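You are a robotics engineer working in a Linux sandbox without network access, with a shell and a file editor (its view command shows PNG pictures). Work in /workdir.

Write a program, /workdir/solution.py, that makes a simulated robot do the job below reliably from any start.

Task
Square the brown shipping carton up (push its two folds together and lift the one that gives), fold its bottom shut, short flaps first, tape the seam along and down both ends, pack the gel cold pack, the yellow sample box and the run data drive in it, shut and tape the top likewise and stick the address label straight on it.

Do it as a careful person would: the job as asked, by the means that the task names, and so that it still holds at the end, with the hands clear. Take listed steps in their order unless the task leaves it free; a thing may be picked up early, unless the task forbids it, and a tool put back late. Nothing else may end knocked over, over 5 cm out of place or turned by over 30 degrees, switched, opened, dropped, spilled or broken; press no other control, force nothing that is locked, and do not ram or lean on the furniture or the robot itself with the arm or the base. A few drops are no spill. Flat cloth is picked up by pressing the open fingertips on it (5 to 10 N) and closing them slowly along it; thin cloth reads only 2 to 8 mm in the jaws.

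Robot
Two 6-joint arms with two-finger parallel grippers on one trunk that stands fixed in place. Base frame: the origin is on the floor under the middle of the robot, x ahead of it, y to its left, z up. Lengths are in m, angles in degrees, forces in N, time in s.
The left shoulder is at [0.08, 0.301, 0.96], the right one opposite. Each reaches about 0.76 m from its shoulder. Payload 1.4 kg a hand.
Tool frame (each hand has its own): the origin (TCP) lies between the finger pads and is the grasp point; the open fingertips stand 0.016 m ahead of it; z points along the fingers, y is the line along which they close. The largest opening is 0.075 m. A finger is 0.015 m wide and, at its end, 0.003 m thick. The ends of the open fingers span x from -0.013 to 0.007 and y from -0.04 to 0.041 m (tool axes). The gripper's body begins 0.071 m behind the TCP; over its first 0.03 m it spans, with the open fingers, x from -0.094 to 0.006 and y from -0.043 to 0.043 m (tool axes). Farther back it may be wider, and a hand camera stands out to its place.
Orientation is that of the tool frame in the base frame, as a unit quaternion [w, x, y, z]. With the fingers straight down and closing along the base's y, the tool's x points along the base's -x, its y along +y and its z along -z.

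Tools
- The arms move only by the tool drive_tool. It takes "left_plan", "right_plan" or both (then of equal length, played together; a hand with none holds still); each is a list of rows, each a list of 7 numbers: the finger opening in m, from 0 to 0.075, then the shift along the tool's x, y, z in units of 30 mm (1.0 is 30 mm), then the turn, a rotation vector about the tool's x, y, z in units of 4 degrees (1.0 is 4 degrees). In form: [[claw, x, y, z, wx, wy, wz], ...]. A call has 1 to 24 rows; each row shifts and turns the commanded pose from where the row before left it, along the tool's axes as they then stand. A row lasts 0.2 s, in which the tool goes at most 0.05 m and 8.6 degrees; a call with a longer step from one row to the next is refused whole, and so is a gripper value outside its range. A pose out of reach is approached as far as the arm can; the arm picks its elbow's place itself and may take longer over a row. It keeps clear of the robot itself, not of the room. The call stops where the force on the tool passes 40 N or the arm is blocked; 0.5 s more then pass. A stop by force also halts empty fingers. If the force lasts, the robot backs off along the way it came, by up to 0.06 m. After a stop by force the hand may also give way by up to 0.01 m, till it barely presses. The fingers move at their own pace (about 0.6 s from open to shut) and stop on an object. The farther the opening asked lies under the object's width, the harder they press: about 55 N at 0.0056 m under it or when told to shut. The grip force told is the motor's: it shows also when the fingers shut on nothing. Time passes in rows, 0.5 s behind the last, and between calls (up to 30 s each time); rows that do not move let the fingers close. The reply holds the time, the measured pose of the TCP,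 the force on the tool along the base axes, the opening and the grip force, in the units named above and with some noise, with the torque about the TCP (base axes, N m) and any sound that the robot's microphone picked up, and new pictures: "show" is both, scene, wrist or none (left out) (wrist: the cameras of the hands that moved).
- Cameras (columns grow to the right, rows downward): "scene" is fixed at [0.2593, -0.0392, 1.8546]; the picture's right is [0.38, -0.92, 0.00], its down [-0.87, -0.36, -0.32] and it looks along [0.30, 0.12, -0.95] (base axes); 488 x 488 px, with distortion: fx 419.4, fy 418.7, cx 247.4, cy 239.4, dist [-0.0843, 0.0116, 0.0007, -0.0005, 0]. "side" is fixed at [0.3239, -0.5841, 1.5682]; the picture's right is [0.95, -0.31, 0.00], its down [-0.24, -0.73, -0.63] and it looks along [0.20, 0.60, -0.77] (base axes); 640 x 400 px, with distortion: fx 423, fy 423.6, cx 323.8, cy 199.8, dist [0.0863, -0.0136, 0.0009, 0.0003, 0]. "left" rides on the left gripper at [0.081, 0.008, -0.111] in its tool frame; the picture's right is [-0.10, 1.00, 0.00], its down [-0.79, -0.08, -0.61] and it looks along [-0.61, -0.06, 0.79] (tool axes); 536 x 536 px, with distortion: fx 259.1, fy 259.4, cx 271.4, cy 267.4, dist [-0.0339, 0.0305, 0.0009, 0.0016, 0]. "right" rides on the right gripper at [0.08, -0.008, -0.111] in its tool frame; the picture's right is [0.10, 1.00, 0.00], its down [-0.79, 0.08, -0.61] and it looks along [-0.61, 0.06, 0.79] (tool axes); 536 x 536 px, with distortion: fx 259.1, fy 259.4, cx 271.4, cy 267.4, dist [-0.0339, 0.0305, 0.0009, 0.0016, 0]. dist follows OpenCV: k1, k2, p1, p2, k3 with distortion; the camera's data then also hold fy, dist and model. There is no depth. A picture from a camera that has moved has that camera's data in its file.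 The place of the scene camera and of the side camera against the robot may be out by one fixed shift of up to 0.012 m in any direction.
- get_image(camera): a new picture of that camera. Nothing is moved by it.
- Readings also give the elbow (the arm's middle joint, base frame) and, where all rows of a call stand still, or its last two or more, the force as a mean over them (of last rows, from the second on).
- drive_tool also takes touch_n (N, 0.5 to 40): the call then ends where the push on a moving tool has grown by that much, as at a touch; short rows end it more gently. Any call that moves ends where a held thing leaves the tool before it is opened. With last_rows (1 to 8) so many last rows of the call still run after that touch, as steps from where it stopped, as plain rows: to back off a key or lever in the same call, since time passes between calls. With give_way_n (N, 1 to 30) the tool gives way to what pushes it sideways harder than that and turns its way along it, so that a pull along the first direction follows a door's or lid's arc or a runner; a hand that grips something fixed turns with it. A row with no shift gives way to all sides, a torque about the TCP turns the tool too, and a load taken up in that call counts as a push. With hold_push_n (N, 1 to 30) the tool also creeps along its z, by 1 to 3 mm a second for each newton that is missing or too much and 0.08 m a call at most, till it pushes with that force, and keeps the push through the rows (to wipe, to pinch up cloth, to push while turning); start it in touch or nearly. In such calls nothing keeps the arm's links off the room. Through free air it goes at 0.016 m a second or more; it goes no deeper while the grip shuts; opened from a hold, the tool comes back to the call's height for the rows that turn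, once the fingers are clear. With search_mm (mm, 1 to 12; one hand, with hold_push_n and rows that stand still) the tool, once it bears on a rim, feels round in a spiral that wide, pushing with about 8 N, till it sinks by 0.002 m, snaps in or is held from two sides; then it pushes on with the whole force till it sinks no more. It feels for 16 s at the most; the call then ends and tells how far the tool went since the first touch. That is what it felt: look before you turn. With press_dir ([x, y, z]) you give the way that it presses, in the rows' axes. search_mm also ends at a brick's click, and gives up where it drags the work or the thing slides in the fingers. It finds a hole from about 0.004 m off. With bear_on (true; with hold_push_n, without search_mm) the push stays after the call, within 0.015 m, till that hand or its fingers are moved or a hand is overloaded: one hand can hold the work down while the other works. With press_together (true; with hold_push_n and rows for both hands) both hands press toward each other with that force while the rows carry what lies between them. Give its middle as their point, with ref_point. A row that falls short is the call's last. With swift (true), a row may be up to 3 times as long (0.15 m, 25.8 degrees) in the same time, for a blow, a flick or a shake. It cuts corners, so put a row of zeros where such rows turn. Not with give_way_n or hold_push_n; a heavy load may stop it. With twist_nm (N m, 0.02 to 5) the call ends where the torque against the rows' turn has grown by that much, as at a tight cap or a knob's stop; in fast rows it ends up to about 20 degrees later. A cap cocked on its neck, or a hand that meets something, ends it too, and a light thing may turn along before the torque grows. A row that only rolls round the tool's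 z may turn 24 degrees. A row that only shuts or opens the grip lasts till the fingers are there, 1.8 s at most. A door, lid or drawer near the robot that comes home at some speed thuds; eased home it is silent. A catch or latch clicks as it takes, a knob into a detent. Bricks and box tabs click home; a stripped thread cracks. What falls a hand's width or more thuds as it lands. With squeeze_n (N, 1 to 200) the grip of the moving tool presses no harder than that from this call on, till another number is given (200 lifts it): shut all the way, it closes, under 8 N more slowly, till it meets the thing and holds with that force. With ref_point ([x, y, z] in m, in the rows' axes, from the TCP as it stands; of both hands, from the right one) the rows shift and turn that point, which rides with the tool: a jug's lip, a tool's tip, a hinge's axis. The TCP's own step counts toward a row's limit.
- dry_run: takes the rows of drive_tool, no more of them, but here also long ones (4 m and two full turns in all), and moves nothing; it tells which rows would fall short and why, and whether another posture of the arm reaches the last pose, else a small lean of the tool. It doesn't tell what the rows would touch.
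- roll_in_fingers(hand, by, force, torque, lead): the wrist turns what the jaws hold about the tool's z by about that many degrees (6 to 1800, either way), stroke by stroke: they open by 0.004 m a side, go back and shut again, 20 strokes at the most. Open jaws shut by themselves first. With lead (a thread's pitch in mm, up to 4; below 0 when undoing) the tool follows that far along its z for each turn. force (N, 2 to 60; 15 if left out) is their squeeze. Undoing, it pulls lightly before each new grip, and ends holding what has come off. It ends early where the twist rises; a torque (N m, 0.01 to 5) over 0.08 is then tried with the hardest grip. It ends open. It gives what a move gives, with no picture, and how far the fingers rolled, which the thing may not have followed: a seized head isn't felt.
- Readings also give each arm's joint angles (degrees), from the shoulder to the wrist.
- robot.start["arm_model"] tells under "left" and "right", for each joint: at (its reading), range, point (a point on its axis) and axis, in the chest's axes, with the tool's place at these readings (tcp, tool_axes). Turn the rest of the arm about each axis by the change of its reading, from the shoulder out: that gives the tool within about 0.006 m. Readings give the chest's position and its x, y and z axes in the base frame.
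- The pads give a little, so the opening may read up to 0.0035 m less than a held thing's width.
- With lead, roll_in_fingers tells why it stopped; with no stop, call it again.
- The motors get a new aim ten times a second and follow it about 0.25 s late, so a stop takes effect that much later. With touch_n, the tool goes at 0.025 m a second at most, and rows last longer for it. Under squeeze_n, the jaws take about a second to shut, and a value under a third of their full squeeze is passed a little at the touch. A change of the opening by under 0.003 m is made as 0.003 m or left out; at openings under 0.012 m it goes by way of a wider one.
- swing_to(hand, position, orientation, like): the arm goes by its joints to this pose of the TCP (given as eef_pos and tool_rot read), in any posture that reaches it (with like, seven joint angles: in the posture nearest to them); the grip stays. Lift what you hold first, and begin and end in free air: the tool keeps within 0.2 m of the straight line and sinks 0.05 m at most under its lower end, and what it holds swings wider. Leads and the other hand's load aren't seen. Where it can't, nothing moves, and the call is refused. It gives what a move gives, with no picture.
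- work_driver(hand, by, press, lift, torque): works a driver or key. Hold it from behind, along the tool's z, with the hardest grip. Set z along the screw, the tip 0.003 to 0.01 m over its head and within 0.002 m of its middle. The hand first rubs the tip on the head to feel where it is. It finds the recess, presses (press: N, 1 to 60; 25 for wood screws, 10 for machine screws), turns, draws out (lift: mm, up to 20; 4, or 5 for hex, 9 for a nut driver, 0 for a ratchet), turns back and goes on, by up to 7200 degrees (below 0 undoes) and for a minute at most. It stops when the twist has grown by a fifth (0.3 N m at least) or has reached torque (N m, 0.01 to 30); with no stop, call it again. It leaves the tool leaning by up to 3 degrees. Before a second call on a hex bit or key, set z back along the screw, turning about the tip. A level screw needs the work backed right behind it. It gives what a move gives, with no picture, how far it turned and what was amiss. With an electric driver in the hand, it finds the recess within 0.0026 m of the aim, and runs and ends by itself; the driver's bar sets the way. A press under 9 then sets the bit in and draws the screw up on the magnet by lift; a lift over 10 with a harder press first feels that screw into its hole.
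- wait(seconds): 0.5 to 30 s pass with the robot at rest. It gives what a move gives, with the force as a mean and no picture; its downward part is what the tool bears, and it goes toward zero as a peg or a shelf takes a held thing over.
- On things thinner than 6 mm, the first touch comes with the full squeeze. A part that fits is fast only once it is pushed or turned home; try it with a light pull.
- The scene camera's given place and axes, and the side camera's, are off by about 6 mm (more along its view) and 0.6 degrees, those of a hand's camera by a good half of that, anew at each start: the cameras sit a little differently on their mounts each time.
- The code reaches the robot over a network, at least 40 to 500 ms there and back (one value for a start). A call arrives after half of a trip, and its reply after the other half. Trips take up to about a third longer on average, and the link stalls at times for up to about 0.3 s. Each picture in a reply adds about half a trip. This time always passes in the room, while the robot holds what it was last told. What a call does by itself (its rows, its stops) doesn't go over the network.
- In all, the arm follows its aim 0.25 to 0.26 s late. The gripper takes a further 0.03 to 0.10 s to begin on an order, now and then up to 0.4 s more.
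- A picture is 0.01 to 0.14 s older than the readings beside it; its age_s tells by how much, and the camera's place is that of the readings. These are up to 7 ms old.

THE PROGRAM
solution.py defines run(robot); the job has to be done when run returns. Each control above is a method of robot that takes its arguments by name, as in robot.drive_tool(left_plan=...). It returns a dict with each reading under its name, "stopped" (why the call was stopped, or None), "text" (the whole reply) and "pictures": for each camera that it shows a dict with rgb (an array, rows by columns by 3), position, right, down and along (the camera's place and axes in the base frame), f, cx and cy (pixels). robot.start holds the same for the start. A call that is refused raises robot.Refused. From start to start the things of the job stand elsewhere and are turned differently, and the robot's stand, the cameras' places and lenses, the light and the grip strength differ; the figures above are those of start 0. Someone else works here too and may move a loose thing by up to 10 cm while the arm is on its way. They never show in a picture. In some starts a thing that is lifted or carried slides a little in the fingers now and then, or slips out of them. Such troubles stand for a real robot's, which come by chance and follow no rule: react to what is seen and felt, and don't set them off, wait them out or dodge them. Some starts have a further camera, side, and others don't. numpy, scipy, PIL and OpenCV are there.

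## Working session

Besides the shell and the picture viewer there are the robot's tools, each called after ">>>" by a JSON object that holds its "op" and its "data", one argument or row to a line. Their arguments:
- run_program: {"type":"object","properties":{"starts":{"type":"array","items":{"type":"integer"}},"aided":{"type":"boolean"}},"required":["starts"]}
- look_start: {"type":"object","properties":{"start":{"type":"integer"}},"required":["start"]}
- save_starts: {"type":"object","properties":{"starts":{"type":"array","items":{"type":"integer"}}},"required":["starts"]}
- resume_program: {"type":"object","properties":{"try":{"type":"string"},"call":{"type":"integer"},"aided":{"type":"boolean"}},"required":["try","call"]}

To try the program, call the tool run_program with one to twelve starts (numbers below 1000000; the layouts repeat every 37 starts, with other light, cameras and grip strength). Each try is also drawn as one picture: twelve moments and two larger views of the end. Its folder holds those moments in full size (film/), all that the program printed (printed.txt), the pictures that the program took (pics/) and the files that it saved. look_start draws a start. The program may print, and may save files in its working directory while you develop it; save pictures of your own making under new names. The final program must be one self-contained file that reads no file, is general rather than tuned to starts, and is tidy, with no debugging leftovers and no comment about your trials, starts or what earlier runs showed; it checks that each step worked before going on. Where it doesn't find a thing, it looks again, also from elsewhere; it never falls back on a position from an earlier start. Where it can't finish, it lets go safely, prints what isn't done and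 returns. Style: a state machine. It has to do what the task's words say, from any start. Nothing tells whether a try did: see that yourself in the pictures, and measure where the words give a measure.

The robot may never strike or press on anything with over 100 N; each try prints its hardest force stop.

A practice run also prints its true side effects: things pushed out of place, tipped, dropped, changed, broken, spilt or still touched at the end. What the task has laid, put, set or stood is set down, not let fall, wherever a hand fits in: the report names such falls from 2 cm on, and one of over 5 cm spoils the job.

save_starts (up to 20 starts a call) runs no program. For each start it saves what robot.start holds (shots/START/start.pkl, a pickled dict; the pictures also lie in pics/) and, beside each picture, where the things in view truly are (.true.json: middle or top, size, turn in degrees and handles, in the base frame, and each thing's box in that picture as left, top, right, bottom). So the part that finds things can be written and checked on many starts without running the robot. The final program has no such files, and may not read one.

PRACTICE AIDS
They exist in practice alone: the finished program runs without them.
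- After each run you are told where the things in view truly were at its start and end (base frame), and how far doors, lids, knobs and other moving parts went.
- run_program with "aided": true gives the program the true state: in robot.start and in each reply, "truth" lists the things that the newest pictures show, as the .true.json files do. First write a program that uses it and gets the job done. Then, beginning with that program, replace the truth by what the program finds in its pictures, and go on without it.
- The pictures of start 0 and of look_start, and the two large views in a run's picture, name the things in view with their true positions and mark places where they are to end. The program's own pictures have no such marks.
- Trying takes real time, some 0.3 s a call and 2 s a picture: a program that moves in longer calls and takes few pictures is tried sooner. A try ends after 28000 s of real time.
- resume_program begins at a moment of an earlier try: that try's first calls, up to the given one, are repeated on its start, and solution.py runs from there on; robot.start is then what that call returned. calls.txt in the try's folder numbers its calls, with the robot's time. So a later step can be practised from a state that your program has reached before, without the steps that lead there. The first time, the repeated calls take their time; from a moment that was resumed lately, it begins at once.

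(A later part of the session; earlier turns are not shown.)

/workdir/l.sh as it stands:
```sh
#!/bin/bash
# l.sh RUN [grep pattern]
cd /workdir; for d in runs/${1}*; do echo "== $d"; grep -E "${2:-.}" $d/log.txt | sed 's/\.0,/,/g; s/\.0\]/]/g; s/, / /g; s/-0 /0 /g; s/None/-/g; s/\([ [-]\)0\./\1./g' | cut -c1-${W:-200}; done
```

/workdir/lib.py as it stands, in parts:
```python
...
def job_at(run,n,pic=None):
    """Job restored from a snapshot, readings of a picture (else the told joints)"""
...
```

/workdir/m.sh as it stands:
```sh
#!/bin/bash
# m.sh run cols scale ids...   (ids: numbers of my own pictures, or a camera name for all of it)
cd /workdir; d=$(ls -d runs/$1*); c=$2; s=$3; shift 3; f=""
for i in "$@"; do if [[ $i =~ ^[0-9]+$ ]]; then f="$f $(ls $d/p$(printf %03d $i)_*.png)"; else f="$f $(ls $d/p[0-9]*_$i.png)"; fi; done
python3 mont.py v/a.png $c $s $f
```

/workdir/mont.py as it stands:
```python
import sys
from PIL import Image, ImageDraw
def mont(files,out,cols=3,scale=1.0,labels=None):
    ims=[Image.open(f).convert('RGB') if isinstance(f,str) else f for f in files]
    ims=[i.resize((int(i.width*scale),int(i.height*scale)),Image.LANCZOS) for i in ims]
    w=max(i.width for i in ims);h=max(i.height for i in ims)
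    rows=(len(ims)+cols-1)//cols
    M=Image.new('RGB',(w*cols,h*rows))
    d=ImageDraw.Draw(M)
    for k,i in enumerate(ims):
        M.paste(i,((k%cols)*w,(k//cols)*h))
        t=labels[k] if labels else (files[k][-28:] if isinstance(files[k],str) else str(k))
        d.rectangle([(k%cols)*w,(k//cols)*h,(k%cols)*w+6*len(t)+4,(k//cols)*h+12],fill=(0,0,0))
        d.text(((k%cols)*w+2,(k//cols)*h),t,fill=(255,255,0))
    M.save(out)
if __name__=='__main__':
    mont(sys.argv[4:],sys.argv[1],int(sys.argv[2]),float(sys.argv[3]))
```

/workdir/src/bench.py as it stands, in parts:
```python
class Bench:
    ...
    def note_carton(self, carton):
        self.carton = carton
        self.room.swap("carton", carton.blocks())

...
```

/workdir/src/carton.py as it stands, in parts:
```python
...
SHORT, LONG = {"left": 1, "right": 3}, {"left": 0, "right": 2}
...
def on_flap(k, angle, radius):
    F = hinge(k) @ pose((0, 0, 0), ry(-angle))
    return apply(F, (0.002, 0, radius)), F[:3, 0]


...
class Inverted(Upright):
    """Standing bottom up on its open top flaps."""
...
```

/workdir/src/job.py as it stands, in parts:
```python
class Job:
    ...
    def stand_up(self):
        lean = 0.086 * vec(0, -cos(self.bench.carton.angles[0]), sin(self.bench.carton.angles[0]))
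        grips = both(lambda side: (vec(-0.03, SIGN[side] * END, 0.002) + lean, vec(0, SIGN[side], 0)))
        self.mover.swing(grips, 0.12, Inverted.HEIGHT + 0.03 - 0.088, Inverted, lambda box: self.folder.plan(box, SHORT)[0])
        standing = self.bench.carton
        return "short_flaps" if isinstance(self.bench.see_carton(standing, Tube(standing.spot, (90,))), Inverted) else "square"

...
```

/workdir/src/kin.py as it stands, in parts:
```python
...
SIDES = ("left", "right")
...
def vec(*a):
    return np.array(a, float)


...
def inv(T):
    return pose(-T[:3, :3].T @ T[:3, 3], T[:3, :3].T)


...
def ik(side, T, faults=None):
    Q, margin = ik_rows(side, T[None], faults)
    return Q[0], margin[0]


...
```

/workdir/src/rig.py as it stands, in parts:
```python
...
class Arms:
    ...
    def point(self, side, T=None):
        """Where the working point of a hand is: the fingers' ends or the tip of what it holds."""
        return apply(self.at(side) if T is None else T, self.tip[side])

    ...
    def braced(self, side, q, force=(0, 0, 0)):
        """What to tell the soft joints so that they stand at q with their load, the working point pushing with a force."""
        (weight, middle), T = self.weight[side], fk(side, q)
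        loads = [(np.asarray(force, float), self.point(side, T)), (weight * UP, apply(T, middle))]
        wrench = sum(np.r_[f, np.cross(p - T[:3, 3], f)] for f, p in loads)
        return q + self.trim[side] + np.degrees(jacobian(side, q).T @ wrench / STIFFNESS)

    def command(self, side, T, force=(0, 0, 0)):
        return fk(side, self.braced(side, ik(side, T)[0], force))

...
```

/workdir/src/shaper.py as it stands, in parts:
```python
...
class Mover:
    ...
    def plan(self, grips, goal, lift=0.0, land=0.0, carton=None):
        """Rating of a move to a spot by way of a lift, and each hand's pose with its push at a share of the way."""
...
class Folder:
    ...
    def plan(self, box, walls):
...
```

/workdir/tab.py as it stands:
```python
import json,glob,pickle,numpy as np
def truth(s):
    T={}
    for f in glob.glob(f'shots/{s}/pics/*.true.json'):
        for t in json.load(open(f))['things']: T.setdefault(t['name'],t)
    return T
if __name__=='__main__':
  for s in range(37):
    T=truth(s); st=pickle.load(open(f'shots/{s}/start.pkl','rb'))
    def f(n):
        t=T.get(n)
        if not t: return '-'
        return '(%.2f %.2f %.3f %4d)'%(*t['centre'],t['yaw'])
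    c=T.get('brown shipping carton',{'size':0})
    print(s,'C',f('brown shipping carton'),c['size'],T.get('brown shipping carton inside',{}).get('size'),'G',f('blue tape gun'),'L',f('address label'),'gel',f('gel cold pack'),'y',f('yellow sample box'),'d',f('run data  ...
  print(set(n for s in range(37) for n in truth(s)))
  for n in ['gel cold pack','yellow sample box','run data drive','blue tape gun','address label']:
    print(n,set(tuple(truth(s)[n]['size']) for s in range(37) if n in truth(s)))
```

>>> {"op": "run_program", "data": {
  "starts": [1,2,4,9],
  "aided": true
}}

```text
start 1: the program ran to its end; ended at 408 s after 251 calls; force stops 0; side effects: none; picture: runs/060_start1/film.png
truly, at the start (base frame, m): brown shipping carton middle [0.466, 0.14, 0.742], turned -84.0 degrees; gel cold pack middle [0.367, 0.525, 0.757], turned -145.0 degrees; brown shipping carton inside top [0.422, 0.135, 0.828], turned -84.0 degrees; yellow sample box middle [0.41, 0.444, 0.765], turned -149.0 degrees; run data drive middle [0.453, 0.363, 0.754], turned -153.0 degrees; address label middle [0.5, -0.4, 0.821], turned -84.0 degrees; brown shipping carton back bottom flap middle [0.391, -0.04, 0.752], turned to 0.0 degrees (shut 90.0, open 0.0); brown shipping carton right bottom flap middle [0.399, -0.074, 0.745], turned to -0.0 degrees (shut 90.0, open 0.0); brown shipping carton front bottom flap middle [0.373, 0.129, 0.742], turned to 0.0 degrees (shut 90.0, open 0.0); outgoing goods board middle [0.41, 0.444, 0.742], turned -152.0 degrees; brown shipping carton back wall middle [0.484, -0.029, 0.752], turned to 178.0 degrees (shut 90.0, open 0.0); brown shipping carton left bottom flap middle [0.373, 0.165, 0.749], turned to 0.0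 degrees (shut 90.0, open 0.0); brown shipping carton left wall middle [0.462, 0.174, 0.749], turned to 2.0 degrees (shut 90.0, open 0.0); brown shipping carton back top flap middle [0.578, -0.019, 0.752], turned to 0.0 degrees (shut 90.0, open 0.0); brown shipping carton left top flap middle [0.551, 0.184, 0.749], turned to 0.0 degrees (shut 90.0, open 0.0); blue tape gun middle [0.527, -0.242, 0.774], turned 16.0 degrees
truly, at the end (base frame, m): brown shipping carton middle [0.439, -0.047, 0.876], turned -23.0 degrees; gel cold pack middle [0.367, 0.525, 0.757], turned -145.0 degrees; brown shipping carton inside top [0.473, 0.033, 0.921], turned -23.0 degrees; yellow sample box middle [0.41, 0.444, 0.765], turned -149.0 degrees; run data drive middle [0.453, 0.363, 0.754], turned -153.0 degrees; address label middle [0.5, -0.4, 0.821], turned -84.0 degrees; brown shipping carton front bottom flap middle [0.441, -0.042, 0.97], turned to 6.7 degrees (shut 90.0, open 0.0); brown shipping carton left bottom flap middle [0.403, 0.061, 0.921], turned to 92.8 degrees (shut 90.0, open 0.0); brown shipping carton left wall middle [0.364, 0.08, 0.876], turned to 87.7 degrees (shut 90.0, open 0.0); brown shipping carton back bottom flap middle [0.501, 0.084, 0.959], turned to 42.0 degrees (shut 90.0, open 0.0); brown shipping carton right bottom flap middle [0.549, 0.003, 0.922], turned to 91.6 degrees (shut 90.0, open 0.0); brown shipping carton front top flap middle [0.439, -0.047, 0.783], turned to -0.6 degrees (shut 90.0, open 0.0); brown shipping carton right wall middle [0.588, -0.016, 0.876], turned to 87.7 degrees (shut 90.0, open 0.0); brown shipping carton back wall middle [0.512, 0.111, 0.876], turned to 92.3 degrees (shut 90.0, open 0.0); label feeder middle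 [0.526, -0.397, 0.782], turned -84.0 degrees; brown shipping carton left top flap middle [0.364, 0.08, 0.787], turned to 0.0 degrees (shut 90.0, open 0.0)
truly, parts that move: brown shipping carton back bottom flap turns from 90 (shut) to 0 (open) degrees: 0 at the start, 0 to 82.3 on the way, 42 at the end; brown shipping carton right bottom flap turns from 90 (shut) to 0 (open) degrees: -0 at the start, -0 to 155.9 on the way, 91.6 at the end; brown shipping carton front bottom flap turns from 90 (shut) to 0 (open) degrees: 0 at the start, 0 to 19.9 on the way, 6.7 at the end; brown shipping carton back wall turns from 90 (shut) to 0 (open) degrees: 178 at the start, 45 to 178 on the way, 92.3 at the end; brown shipping carton left bottom flap turns from 90 (shut) to 0 (open) degrees: 0 at the start, 0 to 156.9 on the way, 92.8 at the end; brown shipping carton left wall turns from 90 (shut) to 0 (open) degrees: 2 at the start, 2 to 135 on the way, 87.7 at the end; brown shipping carton back top flap turns from 90 (shut) to 0 (open) degrees: 0 at the start, -0.1 to 10 on the way, 2.1 at the end; brown shipping carton left top flap turns from 90 (shut) to 0 (open) degrees: 0 at the start, 0 to 0 on the way, 0 at the end

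start 2: the program ran to its end; ended at 365 s after 234 calls; force stops 0; side effects: parcel gun is still touched; picture: runs/060_start2/film.png
truly, at the start (base frame, m): brown shipping carton middle [0.496, 0.121, 0.742], turned -92.0 degrees; gel cold pack middle [0.546, 0.343, 0.757], turned 4.0 degrees; brown shipping carton inside top [0.452, 0.123, 0.828], turned -92.0 degrees; yellow sample box middle [0.55, 0.435, 0.765], turned 1.0 degrees; run data drive middle [0.554, 0.527, 0.754], turned -3.0 degrees; address label middle [0.442, -0.393, 0.821], turned -90.0 degrees; brown shipping carton back bottom flap middle [0.396, -0.045, 0.752], turned to 0.0 degrees (shut 90.0, open 0.0); brown shipping carton right bottom flap middle [0.399, -0.08, 0.745], turned to -0.0 degrees (shut 90.0, open 0.0); brown shipping carton front bottom flap middle [0.402, 0.125, 0.742], turned to 0.0 degrees (shut 90.0, open 0.0); brown shipping carton left bottom flap middle [0.407, 0.16, 0.749], turned to 0.0 degrees (shut 90.0, open 0.0); brown shipping carton back wall middle [0.49, -0.049, 0.752], turned to 178.0 degrees (shut 90.0, open 0.0); brown shipping carton left wall middle [0.497, 0.156, 0.749], turned to 2.0 degrees (shut 90.0, open 0.0); blue tape gun middle [0.486, -0.24, 0.774], turned 10.0 degrees; brown shipping carton back top flap middle [0.584, -0.052, 0.752], turned to 0.0 degrees (shut 90.0, open 0.0); brown shipping carton front top flap middle [0.59, 0.118, 0.742], turned to 0.0 degrees (shut 90.0, open 0.0); brown shipping carton left top flap middle [0.587, 0.153, 0.749], turned to 0.0 degrees (shut 90.0, open 0.0)
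truly, at the end (base frame, m): brown shipping carton middle [0.485, -0.032, 0.876], turned -21.0 degrees; gel cold pack middle [0.546, 0.343, 0.757], turned 4.0 degrees; brown shipping carton inside top [0.516, 0.049, 0.921], turned -21.0 degrees; yellow sample box middle [0.55, 0.435, 0.765], turned 1.0 degrees; run data drive middle [0.554, 0.527, 0.754], turned -3.0 degrees; address label middle [0.442, -0.393, 0.821], turned -90.0 degrees; blue tape gun middle [0.572, -0.305, 0.851], turned -68.0 degrees; packing tool board middle [0.497, -0.318, 0.742], turned -90.0 degrees; label feeder middle [0.468, -0.393, 0.782], turned -90.0 degrees; brown shipping carton front top flap middle [0.485, -0.032, 0.783], turned to -0.1 degrees (shut 90.0, open 0.0); brown shipping carton left bottom flap middle [0.445, 0.075, 0.923], turned to 90.8 degrees (shut 90.0, open 0.0); brown shipping carton front bottom flap middle [0.486, -0.029, 0.97], turned to 3.8 degrees (shut 90.0, open 0.0); brown shipping carton left wall middle [0.406, 0.092, 0.876], turned to 87.7 degrees (shut 90.0, open 0.0); brown shipping carton right wall middle [0.633, 0.004, 0.876], turned to 87.7 degrees (shut 90.0, open 0.0); brown shipping carton right top flap middle [0.632, 0.004, 0.787], turned to 1.4 degrees (shut 90.0, open 0.0); brown shipping carton right bottom flap middle [0.593, 0.021, 0.923], turned to 90.0 degrees (shut 90.0, open 0.0)
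truly, parts that move: brown shipping carton back bottom flap turns from 90 (shut) to 0 (open) degrees: 0 at the start, 0 to 67.4 on the way, 38.5 at the end; brown shipping carton right bottom flap turns from 90 (shut) to 0 (open) degrees: -0 at the start, -0 to 153.9 on the way, 90 at the end; brown shipping carton front bottom flap turns from 90 (shut) to 0 (open) degrees: 0 at the start, 0 to 15.8 on the way, 3.8 at the end; brown shipping carton left bottom flap turns from 90 (shut) to 0 (open) degrees: 0 at the start, 0 to 155.5 on the way, 90.8 at the end; brown shipping carton back wall turns from 90 (shut) to 0 (open) degrees: 178 at the start, 45 to 178 on the way, 92.3 at the end; brown shipping carton left wall turns from 90 (shut) to 0 (open) degrees: 2 at the start, 2 to 124.4 on the way, 87.7 at the end; brown shipping carton back top flap turns from 90 (shut) to 0 (open) degrees: 0 at the start, 0 to 9.5 on the way, 3.8 at the end; brown shipping carton front top flap turns from 90 (shut) to 0 (open) degrees: 0 at the start, -2.1 to 0.7 on the way, -0.1 at the end

start 4: the program ran to its end; ended at 318 s after 167 calls; force stops 1, the hardest at 40 N; side effects: none; picture: runs/060_start4/film.png
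truly, at the start (base frame, m): brown shipping carton middle [0.413, 0.067, 0.742], turned -55.0 degrees; gel cold pack middle [0.467, 0.517, 0.757], turned -168.0 degrees; brown shipping carton inside top [0.376, 0.041, 0.828], turned -55.0 degrees; yellow sample box middle [0.476, 0.425, 0.765], turned -171.0 degrees; run data drive middle [0.485, 0.333, 0.754], turned -175.0 degrees; address label middle [0.399, -0.475, 0.821], turned -84.0 degrees; brown shipping carton front bottom flap middle [0.336, 0.013, 0.742], turned to 0.0 degrees (shut 90.0, open 0.0); brown shipping carton left bottom flap middle [0.319, 0.044, 0.749], turned to 0.0 degrees (shut 90.0, open 0.0); brown shipping carton back bottom flap middle [0.434, -0.126, 0.752], turned to 0.0 degrees (shut 90.0, open 0.0); outgoing goods board middle [0.476, 0.425, 0.742], turned -174.0 degrees; brown shipping carton left top flap middle [0.466, 0.148, 0.749], turned to 0.0 degrees (shut 90.0, open 0.0); brown shipping carton left wall middle [0.392, 0.096, 0.749], turned to 2.0 degrees (shut 90.0, open 0.0); brown shipping carton front top flap middle [0.489, 0.121, 0.742], turned to 0.0 degrees (shut 90.0, open 0.0); brown shipping carton back wall middle [0.511, -0.072, 0.752], turned to 178.0 degrees (shut 90.0, open 0.0); blue tape gun middle [0.427, -0.317, 0.774], turned 16.0 degrees; brown shipping carton back top flap middle [0.587, -0.018, 0.752], turned to 0.0 degrees (shut 90.0, open 0.0)
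truly, at the end (base frame, m): brown shipping carton middle [0.374, -0.042, 0.876], turned -55.0 degrees; gel cold pack middle [0.467, 0.517, 0.757], turned -168.0 degrees; yellow sample box middle [0.476, 0.425, 0.765], turned -171.0 degrees; run data drive middle [0.485, 0.333, 0.754], turned -175.0 degrees; address label middle [0.399, -0.475, 0.821], turned -84.0 degrees; brown shipping carton left bottom flap middle [0.39, 0.073, 0.966], turned to 1.5 degrees (shut 90.0, open 0.0); brown shipping carton front bottom flap middle [0.374, -0.042, 0.97], turned to -0.0 degrees (shut 90.0, open 0.0); brown shipping carton right bottom flap middle [0.528, -0.125, 0.966], turned to 1.5 degrees (shut 90.0, open 0.0); brown shipping carton left wall middle [0.39, 0.074, 0.876], turned to 65.3 degrees (shut 90.0, open 0.0); brown shipping carton right wall middle [0.529, -0.126, 0.876], turned to 65.3 degrees (shut 90.0, open 0.0); brown shipping carton back bottom flap middle [0.544, -0.009, 0.97], turned to 0.1 degrees (shut 90.0, open 0.0); brown shipping carton left top flap middle [0.39, 0.074, 0.787], turned to 0.0 degrees (shut 90.0, open 0.0); blue tape gun middle [0.427, -0.317, 0.774], turned 16.0 degrees; brown shipping carton back wall middle [0.544, -0.009, 0.876], turned to 114.7 degrees (shut 90.0, open 0.0); brown shipping carton front top flap middle [0.374, -0.042, 0.783], turned to -0.1 degrees (shut 90.0, open 0.0); brown shipping carton right top flap middle [0.528, -0.126, 0.787], turned to 0.0 degrees (shut 90.0, open 0.0)
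truly, parts that move: brown shipping carton front bottom flap turns from 90 (shut) to 0 (open) degrees: 0 at the start, 0 to 0.4 on the way, -0 at the end; brown shipping carton left bottom flap turns from 90 (shut) to 0 (open) degrees: 0 at the start, 0 to 1.5 on the way, 1.5 at the end; brown shipping carton back bottom flap turns from 90 (shut) to 0 (open) degrees: 0 at the start, -0.1 to 0.1 on the way, 0.1 at the end; brown shipping carton left top flap turns from 90 (shut) to 0 (open) degrees: 0 at the start, 0 to 0.1 on the way, 0 at the end; brown shipping carton left wall turns from 90 (shut) to 0 (open) degrees: 2 at the start, 2 to 135 on the way, 65.3 at the end; brown shipping carton front top flap turns from 90 (shut) to 0 (open) degrees: 0 at the start, -0.1 to 0.4 on the way, -0.1 at the end; brown shipping carton back wall turns from 90 (shut) to 0 (open) degrees: 178 at the start, 45 to 178 on the way, 114.7 at the end; brown shipping carton back top flap turns from 90 (shut) to 0 (open) degrees: 0 at the start, 0 to 0.1 on the way, 0.1 at the end

start 9: the program ran to its end; ended at 463 s after 261 calls; force stops 0; side effects: none; picture: runs/060_start9/film.png
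truly, at the start (base frame, m): brown shipping carton middle [0.45, -0.016, 0.742], turned -91.0 degrees; gel cold pack middle [0.51, 0.203, 0.757], turned 25.0 degrees; brown shipping carton inside top [0.406, -0.015, 0.828], turned -91.0 degrees; yellow sample box middle [0.481, 0.29, 0.765], turned 21.0 degrees; run data drive middle [0.453, 0.378, 0.754], turned 17.0 degrees; address label middle [0.33, -0.529, 0.821], turned -94.0 degrees; brown shipping carton back bottom flap middle [0.353, -0.184, 0.752], turned to 0.0 degrees (shut 90.0, open 0.0); brown shipping carton front bottom flap middle [0.356, -0.014, 0.742], turned to 0.0 degrees (shut 90.0, open 0.0); brown shipping carton left bottom flap middle [0.361, 0.021, 0.749], turned to 0.0 degrees (shut 90.0, open 0.0); brown shipping carton back wall middle [0.447, -0.185, 0.752], turned to 178.0 degrees (shut 90.0, open 0.0); brown shipping carton left wall middle [0.451, 0.019, 0.749], turned to 2.0 degrees (shut 90.0, open 0.0); brown shipping carton back top flap middle [0.54, -0.187, 0.752], turned to 0.0 degrees (shut 90.0, open 0.0); brown shipping carton front top flap middle [0.544, -0.018, 0.742], turned to 0.0 degrees (shut 90.0, open 0.0); brown shipping carton left top flap middle [0.541, 0.018, 0.749], turned to 0.0 degrees (shut 90.0, open 0.0); blue tape gun middle [0.384, -0.378, 0.774], turned 6.0 degrees; outgoing goods board middle [0.481, 0.29, 0.742], turned 18.0 degrees
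truly, at the end (base frame, m): brown shipping carton middle [0.331, -0.172, 0.876], turned -50.0 degrees; gel cold pack middle [0.51, 0.203, 0.757], turned 25.0 degrees; yellow sample box middle [0.481, 0.29, 0.765], turned 21.0 degrees; run data drive middle [0.453, 0.378, 0.754], turned 17.0 degrees; address label middle [0.33, -0.529, 0.821], turned -94.0 degrees; blue tape gun middle [0.384, -0.378, 0.774], turned 7.0 degrees; label feeder middle [0.356, -0.53, 0.782], turned -94.0 degrees; packing tool board middle [0.39, -0.458, 0.742], turned -94.0 degrees; brown shipping carton right wall middle [0.478, -0.213, 0.876], turned to 87.7 degrees (shut 90.0, open 0.0); brown shipping carton front top flap middle [0.332, -0.171, 0.783], turned to 1.1 degrees (shut 90.0, open 0.0); brown shipping carton front bottom flap middle [0.358, -0.15, 0.954], turned to 51.8 degrees (shut 90.0, open 0.0); brown shipping carton right bottom flap middle [0.452, -0.179, 0.92], turned to 94.6 degrees (shut 90.0, open 0.0); brown shipping carton left bottom flap middle [0.349, -0.059, 0.923], turned to 90.2 degrees (shut 90.0, open 0.0); brown shipping carton left wall middle [0.323, -0.025, 0.876], turned to 87.7 degrees (shut 90.0, open 0.0); brown shipping carton right top flap middle [0.478, -0.213, 0.787], turned to 0.0 degrees (shut 90.0, open 0.0); brown shipping carton back bottom flap middle [0.443, -0.088, 0.954], turned to 51.7 degrees (shut 90.0, open 0.0)
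truly, parts that move: brown shipping carton back bottom flap turns from 90 (shut) to 0 (open) degrees: 0 at the start, 0 to 90.3 on the way, 51.7 at the end; brown shipping carton front bottom flap turns from 90 (shut) to 0 (open) degrees: 0 at the start, 0 to 90.3 on the way, 51.8 at the end; brown shipping carton left bottom flap turns from 90 (shut) to 0 (open) degrees: 0 at the start, -0.2 to 152.4 on the way, 90.2 at the end; brown shipping carton back wall turns from 90 (shut) to 0 (open) degrees: 178 at the start, 45 to 178 on the way, 92.3 at the end; brown shipping carton left wall turns from 90 (shut) to 0 (open) degrees: 2 at the start, 2 to 135 on the way, 87.7 at the end; brown shipping carton back top flap turns from 90 (shut) to 0 (open) degrees: 0 at the start, -0.5 to 1.2 on the way, 1 at the end; brown shipping carton front top flap turns from 90 (shut) to 0 (open) degrees: 0 at the start, 0 to 2.5 on the way, 1.1 at the end; brown shipping carton left top flap turns from 90 (shut) to 0 (open) degrees: 0 at the start, 0 to 0 on the way, 0 at the end
```

```bash
cd /workdir; for s in 1 2 4 9; do W=150 ./l.sh 060_start$s "SEE|>>|!!|STATE|station|reached|GiveUp|Error|flat to|park" | grep -v "STATE survey" | sed 's/ cpu.*//; s/ sim [0-9]*//' | awk '/^SEE/{if(last==$2){next}; last=$2} {print}'; done
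```

```text
== runs/060_start1
  >>#28 ["right hand out of reach approached as far as the arm can: row 11 (row 11: the arm would meet the robot's body; short by .003 m and 2.0 degre
STATE square #46 real 131
flat to [.464 .142 6.225] [.41 .14 20] .944
SEE p30 Tube [.408 .14 20.599] [4] .82 | front [.411 .14 20] wall 2
SEE p40 Tube [.465 -.011 20.278] [59] .87 | front [.467 -.01 20] wall 58
STATE square #91 real 276
SEE p49 Tube [.466 .005 24.829] [91] .93 | front [.468 .007 25] wall 91
STATE square #110 real 358
STATE stand_up #110 real 358
station [.47 .01 25] 1.0
SEE p57 Inverted [.439 -.001 24.252] [1 1 0 1] .78 | in [.44 -.002 .921 24] tilt 90 wall 90 t [0 0 1 -]
STATE short_flaps #129 real 442
station [.44 0 25] 1.082
reached [151.69 155.183]
SEE p66 Inverted [.439 -.002 24.032] [1 90 2 93] .83 | in [.44 -.002 .921 24] tilt 90 wall 90 b [93 92 0 0] t [0 0 1 -]
STATE long_flaps #159 real 538
station [.44 -.03 57] .87
SEE p76 Inverted [.442 -.032 58.456] [2 90 1 89] .76 | in [.44 -.029 .921 58] tilt 90 wall 88 b [93 92 0 0] t [0 - 1 0]
reached [87.797 87.542]
SEE p85 Inverted [.457 .018 57.016] [43 88 22 89] .32 | in [.473 .033 .921 67] tilt 90 wall 88 b [93 92 7 42] t [0 - -1 2]
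STATE turn_gun #203 real 660
park [.572 -.208 -67.611] .767 .246
!! again the tape gun has been moved
SEE p95 Inverted [.475 .029 66.897] [42 89 8 88] .74 | in [.473 .033 .921 67] tilt 90 wall 88 b [93 92 7 42] t [0 - -1 -]
STATE turn_gun #216 real 684
STATE take_gun #235 real 749
!! find tape gun p104 [.572 -.21 -68.38] err [-1 -1 -1] .32 .54 False
!! find tape gun p107 [.571 -.209 -67.186] err [-2 0 -0] .39 .63 False
!! find tape gun p110 [.571 -.211 -67.44] err [-2 -2 -0] .45 .64 False
!! find tape gun p113 [.571 -.21 -66.882] err - .46 .64 False
!! END ine 1839 in step
    raise GiveUp("the %s wasn't found again" % name)
<run_path>.GiveUp: the tape gun wasn't found again
== runs/060_start2
STATE square #43 real 130
flat to [.495 .124 -1.832] [.45 .15 8] .578
SEE p30 Tube [.456 .146 8.686] [3] .86 | front [.456 .145 9] wall 2
SEE p40 Tube [.482 -.015 9.321] [57] .89 | front [.483 -.011 9] wall 56
STATE square #88 real 272
SEE p49 Tube [.484 -.001 11.915] [92] .93 | front [.486 .001 12] wall 91
STATE square #109 real 359
STATE stand_up #109 real 359
station [.48 0 10] 1.0
SEE p57 Inverted [.445 -.003 9.897] [1 0 2 2] .9 | in [.446 -.004 .921 10] tilt 90 wall 91 t [0 0 1 -]
STATE short_flaps #126 real 426
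station [.44 0 10] 1.975
reached [152.494 148.288]
SEE p66 Inverted [.445 -.001 10.761] [1 90 3 89] .86 | in [.446 -.002 .921 10] tilt 90 wall 91 b [91 90 0 0] t [0 0 1 -]
STATE long_flaps #156 real 503
station [.48 -.02 57] .9
SEE p76 Inverted [.478 -.016 57.622] [1 87 0 88] .76 | in [.481 -.018 .921 56] tilt 90 wall 92 b [91 90 0 0] t [0 - 1 -]
reached [86.963 89.142]
SEE p85 Inverted [.497 .002 66.433] [29 80 36 85] .35 | in [.516 .049 .921 69] tilt 90 wall 88 b [91 90 4 38] t [0 - 0 4]
STATE turn_gun #203 real 645
park [.526 -.224 -67.562] .925 .232
STATE take_gun #222 real 703
STATE tape #234 real 733
!! END  in dev_run
    raise GiveUp("the arms can't reach to " + what)
<run_path>.GiveUp: the arms can't reach to tape the carton
== runs/060_start4
  >>#28 ["right hand out of reach approached as far as the arm can: row 7 (row 7: the arm would meet the robot's body; short by .006 m and 1.0 degrees
!! find leaflet p20 [.682 .18 -3.191] err [-4 16 -1] .8 .42 True
STATE square #46 real 146
flat to [.412 .069 35.362] [.4 .08 24] .798
SEE p30 Tube [.403 .081 26.128] [4] .86 | front [.404 .079 26] wall 2
SEE p38 Tube [.403 .081 26.101] [4] .84 | front [.404 .079 26] wall 2
SEE p46 Tube [.403 .081 26.051] [3] .87 | front [.404 .079 26] wall 2
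  >>#103 ['stopped in row 3 (left hand): the force on the tool passed its limit at 40 N (the readings are from after the stop); the commanded pose is 
!! again a hand met something hard
SEE p55 Tube [.431 .108 15.153] [13] .14 | front [.466 -.057 7] wall 43
STATE square #110 real 346
flat to [.465 -.056 7.329] [.44 .08 16] .812
!! again the carton has been moved
SEE p63 Tube [.474 -.036 7.431] [38] .89 | front [.474 -.037 8] wall 36
STATE square #120 real 377
SEE p72 Tube [.476 -.02 12.858] [92] .93 | front [.477 -.021 13] wall 91
STATE square #138 real 471
STATE stand_up #138 real 471
station [.48 -.02 15] 1.0
SEE p80 Inverted [.488 -.018 15.643] [-2 4 -7 6] .37 | in [.445 .008 .921 35] tilt 90 wall 65 b [2 2 0 0]
SEE p84 Inverted [.488 -.019 15.536] [-2 1 -7 7] .39 | in [.445 .008 .921 35] tilt 90 wall 65 b [2 2 0 0]
SEE p88 Inverted [.488 -.019 15.517] [-2 4 -13 7] .32 | in [.445 .008 .921 35] tilt 90 wall 65 b [2 2 0 0]
!! END  line 1839 in step
    raise GiveUp("the carton wasn't recognised")
<run_path>.GiveUp: the carton wasn't recognised
== runs/060_start9
STATE square #45 real 136
flat to [.453 -.013 -1.355] [.45 0 8] .364
SEE p30 Tube [.445 -.005 6.736] [3] .86 | front [.442 -.004 7] wall 2
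SEE p40 Tube [.465 -.166 5.19] [71] .9 | front [.463 -.162 6] wall 70
STATE square #91 real 292
SEE p49 Tube [.472 -.145 10.937] [91] .86 | front [.469 -.142 11] wall 91
STATE square #109 real 380
STATE stand_up #109 real 380
station [.47 -.14 5] 1.0
SEE p57 Tube [.432 -.095 12.687] [70] .92 | front [.43 -.091 14] wall 70
STATE square #128 real 459
SEE p66 Tube [.434 -.069 19.789] [94] .93 | front [.431 -.067 20] wall 94 b [0 0 - 2]
STATE square #148 real 552
STATE stand_up #148 real 552
station [.43 -.07 15] 1.0
SEE p74 Inverted [.401 -.078 14.684] [2 0 0 3] .68 | in [.397 -.077 .921 15] tilt 90 wall 91 b [0 0 0 1] t [- 0 1 0]
STATE short_flaps #166 real 619
station [.4 -.08 15] 1.561
reached [152.272 153.148]
SEE p83 Inverted [.397 -.074 14.581] [1 89 4 91] .56 | in [.396 -.077 .921 15] tilt 90 wall 91 b [90 95 0 1] t [0 0 1 0]
STATE long_flaps #196 real 693
station [.4 -.12 42] .986
SEE p93 Inverted [.402 -.125 42.816] [3 89 0 92] .82 | in [.396 -.118 .921 43] tilt 90 wall 88 b [90 95 0 1] t [- 0 1 0]
reached [87.963 91.71]
SEE p102 Inverted [.402 -.117 39.349] [49 89 52 92] .76 | in [.397 -.117 .921 40] tilt 90 wall 88 b [90 95 52 52] t [0 0 1 1]
STATE turn_gun #245 real 847
park [.502 -.479 -108.425] 1.0 .127
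!! find tape gun p105 [.294 -.406 6.139] err [1 0 -0] .48 .59 False
!! find tape gun p108 [.294 -.406 5.933] err [1 0 -1] .47 .57 False
!! find tape gun p111 [.294 -.405 5.941] err [1 1 -1] .47 .56 False
!! find tape gun p114 [.294 -.405 5.959] err [1 1 -1] .46 .53 False
!! END  line 1839 in step
    raise GiveUp("the %s wasn't found again" % name)
<run_path>.GiveUp: the tape gun wasn't found again
```

```bash
cd /workdir && for s in 1 9; do W=150 ./l.sh 060_start$s | sed -n '/STATE long_flaps/,/STATE turn_gun/p' | grep "^  "; done; W=150 ./l.sh 060_start4 | sed -n '/STATE square #46/,/STATE square #110/p' | grep "^   (\(9 0\|25\|18 .04\|5 \)\|SEE p55"; W=150 ./l.sh 060_start1 "^   (\(9 0|\(25|\(18 .04|\(5,|[0-9]+ l)"
```

```text
   conveyed l [-77 78 29] [1 -3 3] r [63 -130 35] [-4 5 1] p71 in [.439 -.028 .936 58] tilt 92 wall 88 b [93 92 0 0]
   landed l [-80 76 12] [3 -5 0] r [65 -130 17] [-4 5 0] p72 in [.44 -.029 .921 58] tilt 90 wall 88 b [93 92 0 0]
   [13 13] l [84 -6 114] [-3 0 -1] r [-86 3 106] [3 0 -2]
   [24 24] l [75 -6 106] [-7 0 -3] r [-76 3 95] [7 0 -2]
   [35 35] l [67 -6 99] [-9 -2 -4] r [-74 4 86] [8 0 -4]
   [46 46] l [55 -5 85] [-8 0 -5] r [-75 5 70] [9 0 -4]
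   [57 57] l [53 -6 73] [-7 0 -5] r [-73 5 59] [9 0 -6]
   [68 68] l [34 0 61] [-2 1 -3] r [-45 -1 56] [3 1 -3]
   [79 79] l [30 -2 60] [0 0 -2] r [-32 -4 57] [1 0 -1]
   [90 90] l [28 -5 56] [0 0 -2] r [-24 -5 57] [0 0 -2]
   folded l [29 -6 56] [0 0 -2] r [-24 -5 57] [0 0 -2] p81 in [.473 .034 .921 67] tilt 90 wall 88 b [93 92 10 65] t [0 - -2 4]
   conveyed l [-70 62 30] [3 -5 0] r [52 -157 32] [-2 6 1] p88 in [.398 -.118 .936 42] tilt 92 wall 88 b [90 95 0 1] t [0 0 1 -]
   landed l [-71 62 11] [4 -8 -2] r [53 -157 15] [-2 5 0] p89 in [.396 -.118 .921 43] tilt 90 wall 88 b [90 95 0 1] t [0 0 1 -]
   [14 11] l [80 -2 103] [-2 0 -1] r [-83 9 110] [6 1 -3]
   [25 22] l [71 -4 100] [-7 0 -2] r [-70 7 103] [8 0 -4]
   [36 34] l [63 -3 97] [-7 0 -4] r [-62 8 97] [7 0 -5]
   [46 45] l [55 -3 92] [-7 -1 -6] r [-51 7 88] [7 1 -7]
   [57 56] l [44 -2 80] [-6 1 -6] r [-43 7 78] [6 0 -8]
   [68 67] l [41 -2 73] [-5 -1 -7] r [-38 7 66] [4 0 -8]
   [79 79] l [37 -2 60] [-3 0 -7] r [-37 7 57] [3 0 -9]
   [90 90] l [38 -2 56] [-2 -2 -8] r [-36 6 53] [3 1 -12]
   folded l [38 -1 55] [-2 -1 -8] r [-36 6 52] [3 1 -15] p98 in [.397 -.117 .921 40] tilt 90 wall 88 b [90 95 90 90] t [0 0 2 0]
   (25 .006) l [1 110 2] [0 -20 -3] r [-2 -286 8] [0 24 -1]
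   (25 .014) l [1 111 2] [0 -20 -3] r [-2 -286 17] [0 24 -1]
   (18 .04) l [1 113 1] [0 -14 -4] r [-4 -281 48] [1 18 -2]
   (5 .12) l [1 117 -1] [0 -3 -5] r [-1 -229 134] [1 4 -4]
SEE p55 Tube [.431 .108 15.153] [13] .14 | front [.466 -.057 7] wall 43
SEE p55 Tube [.465 -.056 7.329] [22] .55 | front [.466 -.057 7] wall 43
== runs/060_start1
   (25 .006) l [0 110 3] [0 -20 -6] r [1 -287 10] [0 24 -1]
   (25 .014) l [-1 111 3] [0 -20 -6] r [0 -286 18] [0 24 -1]
   (5 .12) l [-1 117 -0] [0 -3 -7] r [0 -234 127] [0 5 -2]
   55 l [0 109 6] [0 -3 -0] r [0 -229 138] [0 2 -2]
   70 l [-1 71 5] [0 -3 1] r [-1 -231 155] [1 3 -1] p35 front [.431 .093 21] wall 71
   85 l [0 30 5] [0 -3 1] r [-2 -228 162] [0 2 -0]
   100 l [-1 -8 4] [0 -2 1] r [-1 -224 159] [0 2 0]
   110 l [0 -35 5] [0 -2 2] r [-1 -219 155] [-1 1 0]
   122 l [-3 -37 4] [0 -1 2] r [-2 -190 139] [0 1 -0] p36 front [.467 -.007 21] wall 126
```

```bash
cd /workdir && ./p <<'EOF'
from lib import *
for run,n,pic,sp in (('060_start1',159,76,(.442,-.032,58.456)),('060_start2',156,76,(.478,-.016,57.6)),('060_start9',196,93,(.402,-.125,42.8))):
    j=job_at(run,n,pic); b=j.bench; b.note_carton(Inverted(vec(*sp),(2,90,1,89))); B=b.carton.frame; a=j.arms
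    v,h=j.folder.plan(b.carton,LONG); print(run,v)
    for ang in (24,46):
      for k in SIDES:
        T=h((ang,ang))[k]; q=ik(k,T)[0]; w=-B[:3,:3]@on_flap(LONG[k],ang,0)[1]
        C=np.array([B[:3,:3].T@(a.point(k,a.command(k,T,B[:3,i]))-a.point(k,a.command(k,T)))*1000 for i in (0,2)])
        print(ang,k[0],q.round(),a.braced(k,q,9*w).round(),'z',(inv(B)@T)[:3,2].round(2),'face',(w@T[:3,:3]).round(2),C.round(1).tolist())
EOF
W=150 ./l.sh 060_start2 | sed -n '/STATE long_flaps/,/STATE turn_gun/p' | grep "^   \["
```

```text
060_start1 1.0
24 l [15. 36. 77. 36. 32. 37.] [17. 37. 78. 39. 31. 37.] z [-0.74 -0.48 -0.47] face [0.5  0.04 0.87] [[4.2, -1.4, -1.1], [-1.1, -0.2, 6.0]]
24 r [ 18.  -0. 115.  22.  62.  10.] [ 19.   1. 115.  17.  61.  11.] z [ 0.77 -0.04 -0.64] face [-0.17  0.21  0.96] [[3.4, -0.5, 3.1], [3.1, -1.1, 5.8]]
46 l [19. 33. 79. 35. 42. 37.] [21. 35. 81. 38. 42. 36.] z [-0.66 -0.48 -0.58] face [0.42 0.25 0.87] [[4.6, -1.6, -1.2], [-1.3, -0.9, 5.9]]
46 r [ 23.   9. 102.  32.  69.  10.] [ 23.  11. 103.  30.  69.  10.] z [ 0.66 -0.04 -0.75] face [-0.    0.06  1.  ] [[4.5, -0.6, 3.3], [3.2, -1.0, 5.3]]
060_start2 1.0
24 l [11. 37. 77. 27. 35. 33.] [14. 38. 78. 31. 32. 34.] z [-0.6  -0.66 -0.45] face [ 0.67 -0.12  0.73] [[5.5, -1.5, -0.9], [-0.9, -0.9, 6.6]]
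24 r [ 17.   9. 105.  24.  59.  12.] [ 19.  11. 105.  19.  58.  12.] z [ 0.77 -0.03 -0.64] face [-0.18  0.2   0.96] [[3.5, -0.3, 3.2], [3.1, -1.0, 6.2]]
46 l [15. 34. 80. 27. 44. 30.] [18. 36. 82. 32. 43. 29.] z [-0.53 -0.66 -0.54] face [0.65 0.11 0.75] [[5.9, -1.6, -0.8], [-0.9, -1.8, 6.8]]
46 r [21. 19. 91. 36. 66. 11.] [22. 21. 91. 34. 66. 11.] z [ 0.66 -0.03 -0.75] face [-0.01  0.05  1.  ] [[4.6, -0.4, 3.2], [3.1, -0.9, 5.8]]
060_start9 1.0
24 l [ 31.  40.  63.  45.  34. -58.] [ 34.  41.  64.  50.  30. -57.] z [-0.71 -0.52 -0.47] face [-0.04 -0.54  0.84] [[6.3, -1.3, -0.9], [-1.0, -1.8, 6.8]]
24 r [ -3.  -7. 129.  27.  37.  12.] [ -2.  -7. 128.  23.  39.  12.] z [ 0.81  0.32 -0.48] face [-0.32 -0.1   0.94] [[1.8, -1.2, 1.5], [1.4, 0.4, 4.2]]
46 l [ 36.  36.  66.  43.  44. -59.] [ 38.  39.  68.  49.  42. -57.] z [-0.63 -0.52 -0.57] face [ 0.18 -0.49  0.85] [[6.6, -1.3, -0.8], [-0.8, -2.6, 7.0]]
46 r [  2.  -1. 120.  34.  45.  14.] [  3.   1. 121.  31.  48.  14.] z [ 0.73  0.32 -0.6 ] face [-0.19 -0.28  0.94] [[2.7, -1.3, 1.9], [1.8, 0.4, 4.2]]
   [12 12] l [87 -5 114] [-3 0 -1] r [-86 4 104] [3 0 -0]
   [23 23] l [78 -5 106] [-6 1 -2] r [-77 6 96] [8 0 -2]
   [35 34] l [69 -5 94] [-9 1 -3] r [-80 7 76] [11 0 -3]
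   [46 45] l [61 -5 86] [-8 1 -4] r [-79 9 66] [10 0 -4]
   [57 56] l [61 -5 78] [-7 0 -5] r [-74 7 61] [10 0 -6]
   [68 68] l [22 4 61] [1 5 0] r [-42 3 54] [3 0 -3]
   [79 79] l [28 -1 60] [0 0 -0] r [-32 -2 55] [1 0 -1]
   [90 90] l [32 -3 57] [-1 0 -0] r [-29 -5 57] [2 0 -3]
```

```bash
cd /workdir && W=170 ./l.sh 060_start4 | grep -B4 -A1 ">>#103"; W=170 ./l.sh 060_start2 "^   [0-9]+ l";  W=170 ./l.sh 060_start9 "^   [0-9]+ l"; ./p <<'EOF'
from lib import *
for run,n,pic in (('060_start1',110,49),('060_start2',109,49),('060_start4',138,72),('060_start9',109,49),('060_start9',148,66)):
    j=job_at(run,n,pic); b=j.bench; B=b.carton.frame; a=j.arms
    def convey(grips,goal,push,lift,land):
        v,h=j.mover.plan(grips,goal,lift,land); print(run,b.carton)
        for k in SIDES:
            T=h(k,0,0)[0]; w=-B[:3,:3]@grips[k][1]
            C=np.array([B[:3,:3].T@(a.point(k,a.command(k,T,B[:3,i]))-a.point(k,a.command(k,T)))*1000 for i in (0,1,2)])
            print(' ',k[0],'z',(inv(B)@T)[:3,2].round(2),'face',(w@T[:3,:3]).round(2),C.round(1).tolist())
    j.mover.convey=convey; b.see_carton=lambda *g:b.carton; j.stand_up()
EOF
./m.sh 060_start4 4 0.6 73 74 77 78 79 80
```

```text
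   55 l [-4 113 3] [0 -3 1] r [0 -230 135] [0 3 -2]
   70 l [-3 72 3] [0 -2 3] r [-2 -230 150] [0 2 1] p51 front [.427 .034 27] wall 71
   85 l [-2 34 3] [0 -3 2] r [-9 -229 114] [-3 -1 9]
   100 l [0 -4 2] [0 -4 -1] r [-7 -228 107] [-5 0 9]
  >>#103 ['stopped in row 3 (left hand): the force on the tool passed its limit at 40 N (the readings are from after the stop); the commanded pose is now the measured one
!! again a hand met something hard
== runs/060_start2
   55 l [-2 112 6] [0 -4 1] r [-2 -235 132] [0 3 -1]
   70 l [-5 70 3] [0 -3 3] r [-2 -229 152] [0 2 1] p35 front [.467 .095 9] wall 71
   85 l [-5 30 4] [0 -2 2] r [-1 -227 157] [0 1 1]
   100 l [-2 -8 4] [0 -2 2] r [0 -225 159] [0 2 0]
   110 l [-3 -36 4] [0 -2 2] r [-1 -219 155] [0 1 0]
   122 l [-5 -37 3] [0 -1 1] r [-1 -190 142] [0 1 -0] p36 front [.483 -.009 8] wall 124
== runs/060_start9
   55 l [-5 113 3] [0 -3 2] r [0 -233 133] [0 3 -2]
   70 l [-5 70 3] [0 -3 2] r [0 -232 154] [0 3 -2] p35 front [.45 -.058 8] wall 71
   85 l [-3 29 3] [0 -2 3] r [-1 -229 162] [0 2 -1]
   100 l [-4 -7 2] [0 -2 2] r [-1 -226 161] [1 3 -2]
   110 l [-2 -33 3] [0 -2 2] r [0 -227 151] [0 3 -1]
   122 l [-4 -36 3] [0 -1 1] r [-1 -193 136] [0 2 -0] p36 front [.461 -.162 7] wall 125 t [0 0 1 0]
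060_start1 Tube(spot=array([ 0.466,  0.005, 24.829]), angles=array([91.117]))
  l z [-0.27 -0.72 -0.64] face [-0.25 -0.65  0.72] [[5.6, -1.0, -0.0], [-1.1, 2.5, -1.8], [-0.1, -1.8, 3.8]]
  r z [ 0.37  0.67 -0.64] face [0.37 0.64 0.67] [[4.5, -1.3, 1.6], [-1.3, 4.9, 1.3], [1.5, 1.3, 5.0]]
060_start2 Tube(spot=array([ 0.484, -0.001, 11.915]), angles=array([91.607]))
  l z [ 0.3  -0.7  -0.64] face [ 0.29 -0.65  0.7 ] [[6.9, 0.6, 2.5], [0.6, 3.1, -2.3], [2.4, -2.3, 5.0]]
  r z [ 0.4   0.65 -0.64] face [0.42 0.63 0.65] [[5.4, -1.7, 2.1], [-1.7, 4.4, 1.3], [2.0, 1.3, 5.0]]
060_start4 Tube(spot=array([ 0.476, -0.02 , 12.858]), angles=array([91.888]))
  l z [ 0.29 -0.71 -0.64] face [-0.21 -0.67  0.71] [[7.3, -0.1, 3.0], [-0.1, 3.7, -3.0], [2.9, -3.0, 4.9]]
  r z [ 0.41  0.65 -0.64] face [0.43 0.63 0.65] [[5.2, -1.7, 2.0], [-1.7, 4.3, 1.3], [1.9, 1.2, 4.7]]
060_start9 Tube(spot=array([ 0.472, -0.145, 10.937]), angles=array([90.946]))
  l z [ 0.6  -0.72 -0.34] face [ 0.21 -0.66  0.72] [[5.7, 1.5, 3.0], [1.4, 4.0, -3.9], [2.9, -3.8, 9.4]]
  r z [ 0.39  0.66 -0.64] face [0.4  0.63 0.66] [[4.5, -1.3, 1.4], [-1.4, 4.6, 1.3], [1.4, 1.2, 4.3]]
060_start9 Tube(spot=array([ 0.434, -0.069, 19.789]), angles=array([93.755]))
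  l z [ 0.4  -0.66 -0.64] face [ 0.41 -0.63  0.66] [[6.2, -0.3, 2.7], [-0.4, 4.2, -4.4], [2.6, -4.4, 6.6]]
  r z [ 0.31  0.7  -0.64] face [0.29 0.65 0.7 ] [[4.7, -1.2, 1.2], [-1.2, 4.3, 1.4], [1.1, 1.4, 4.3]]
```

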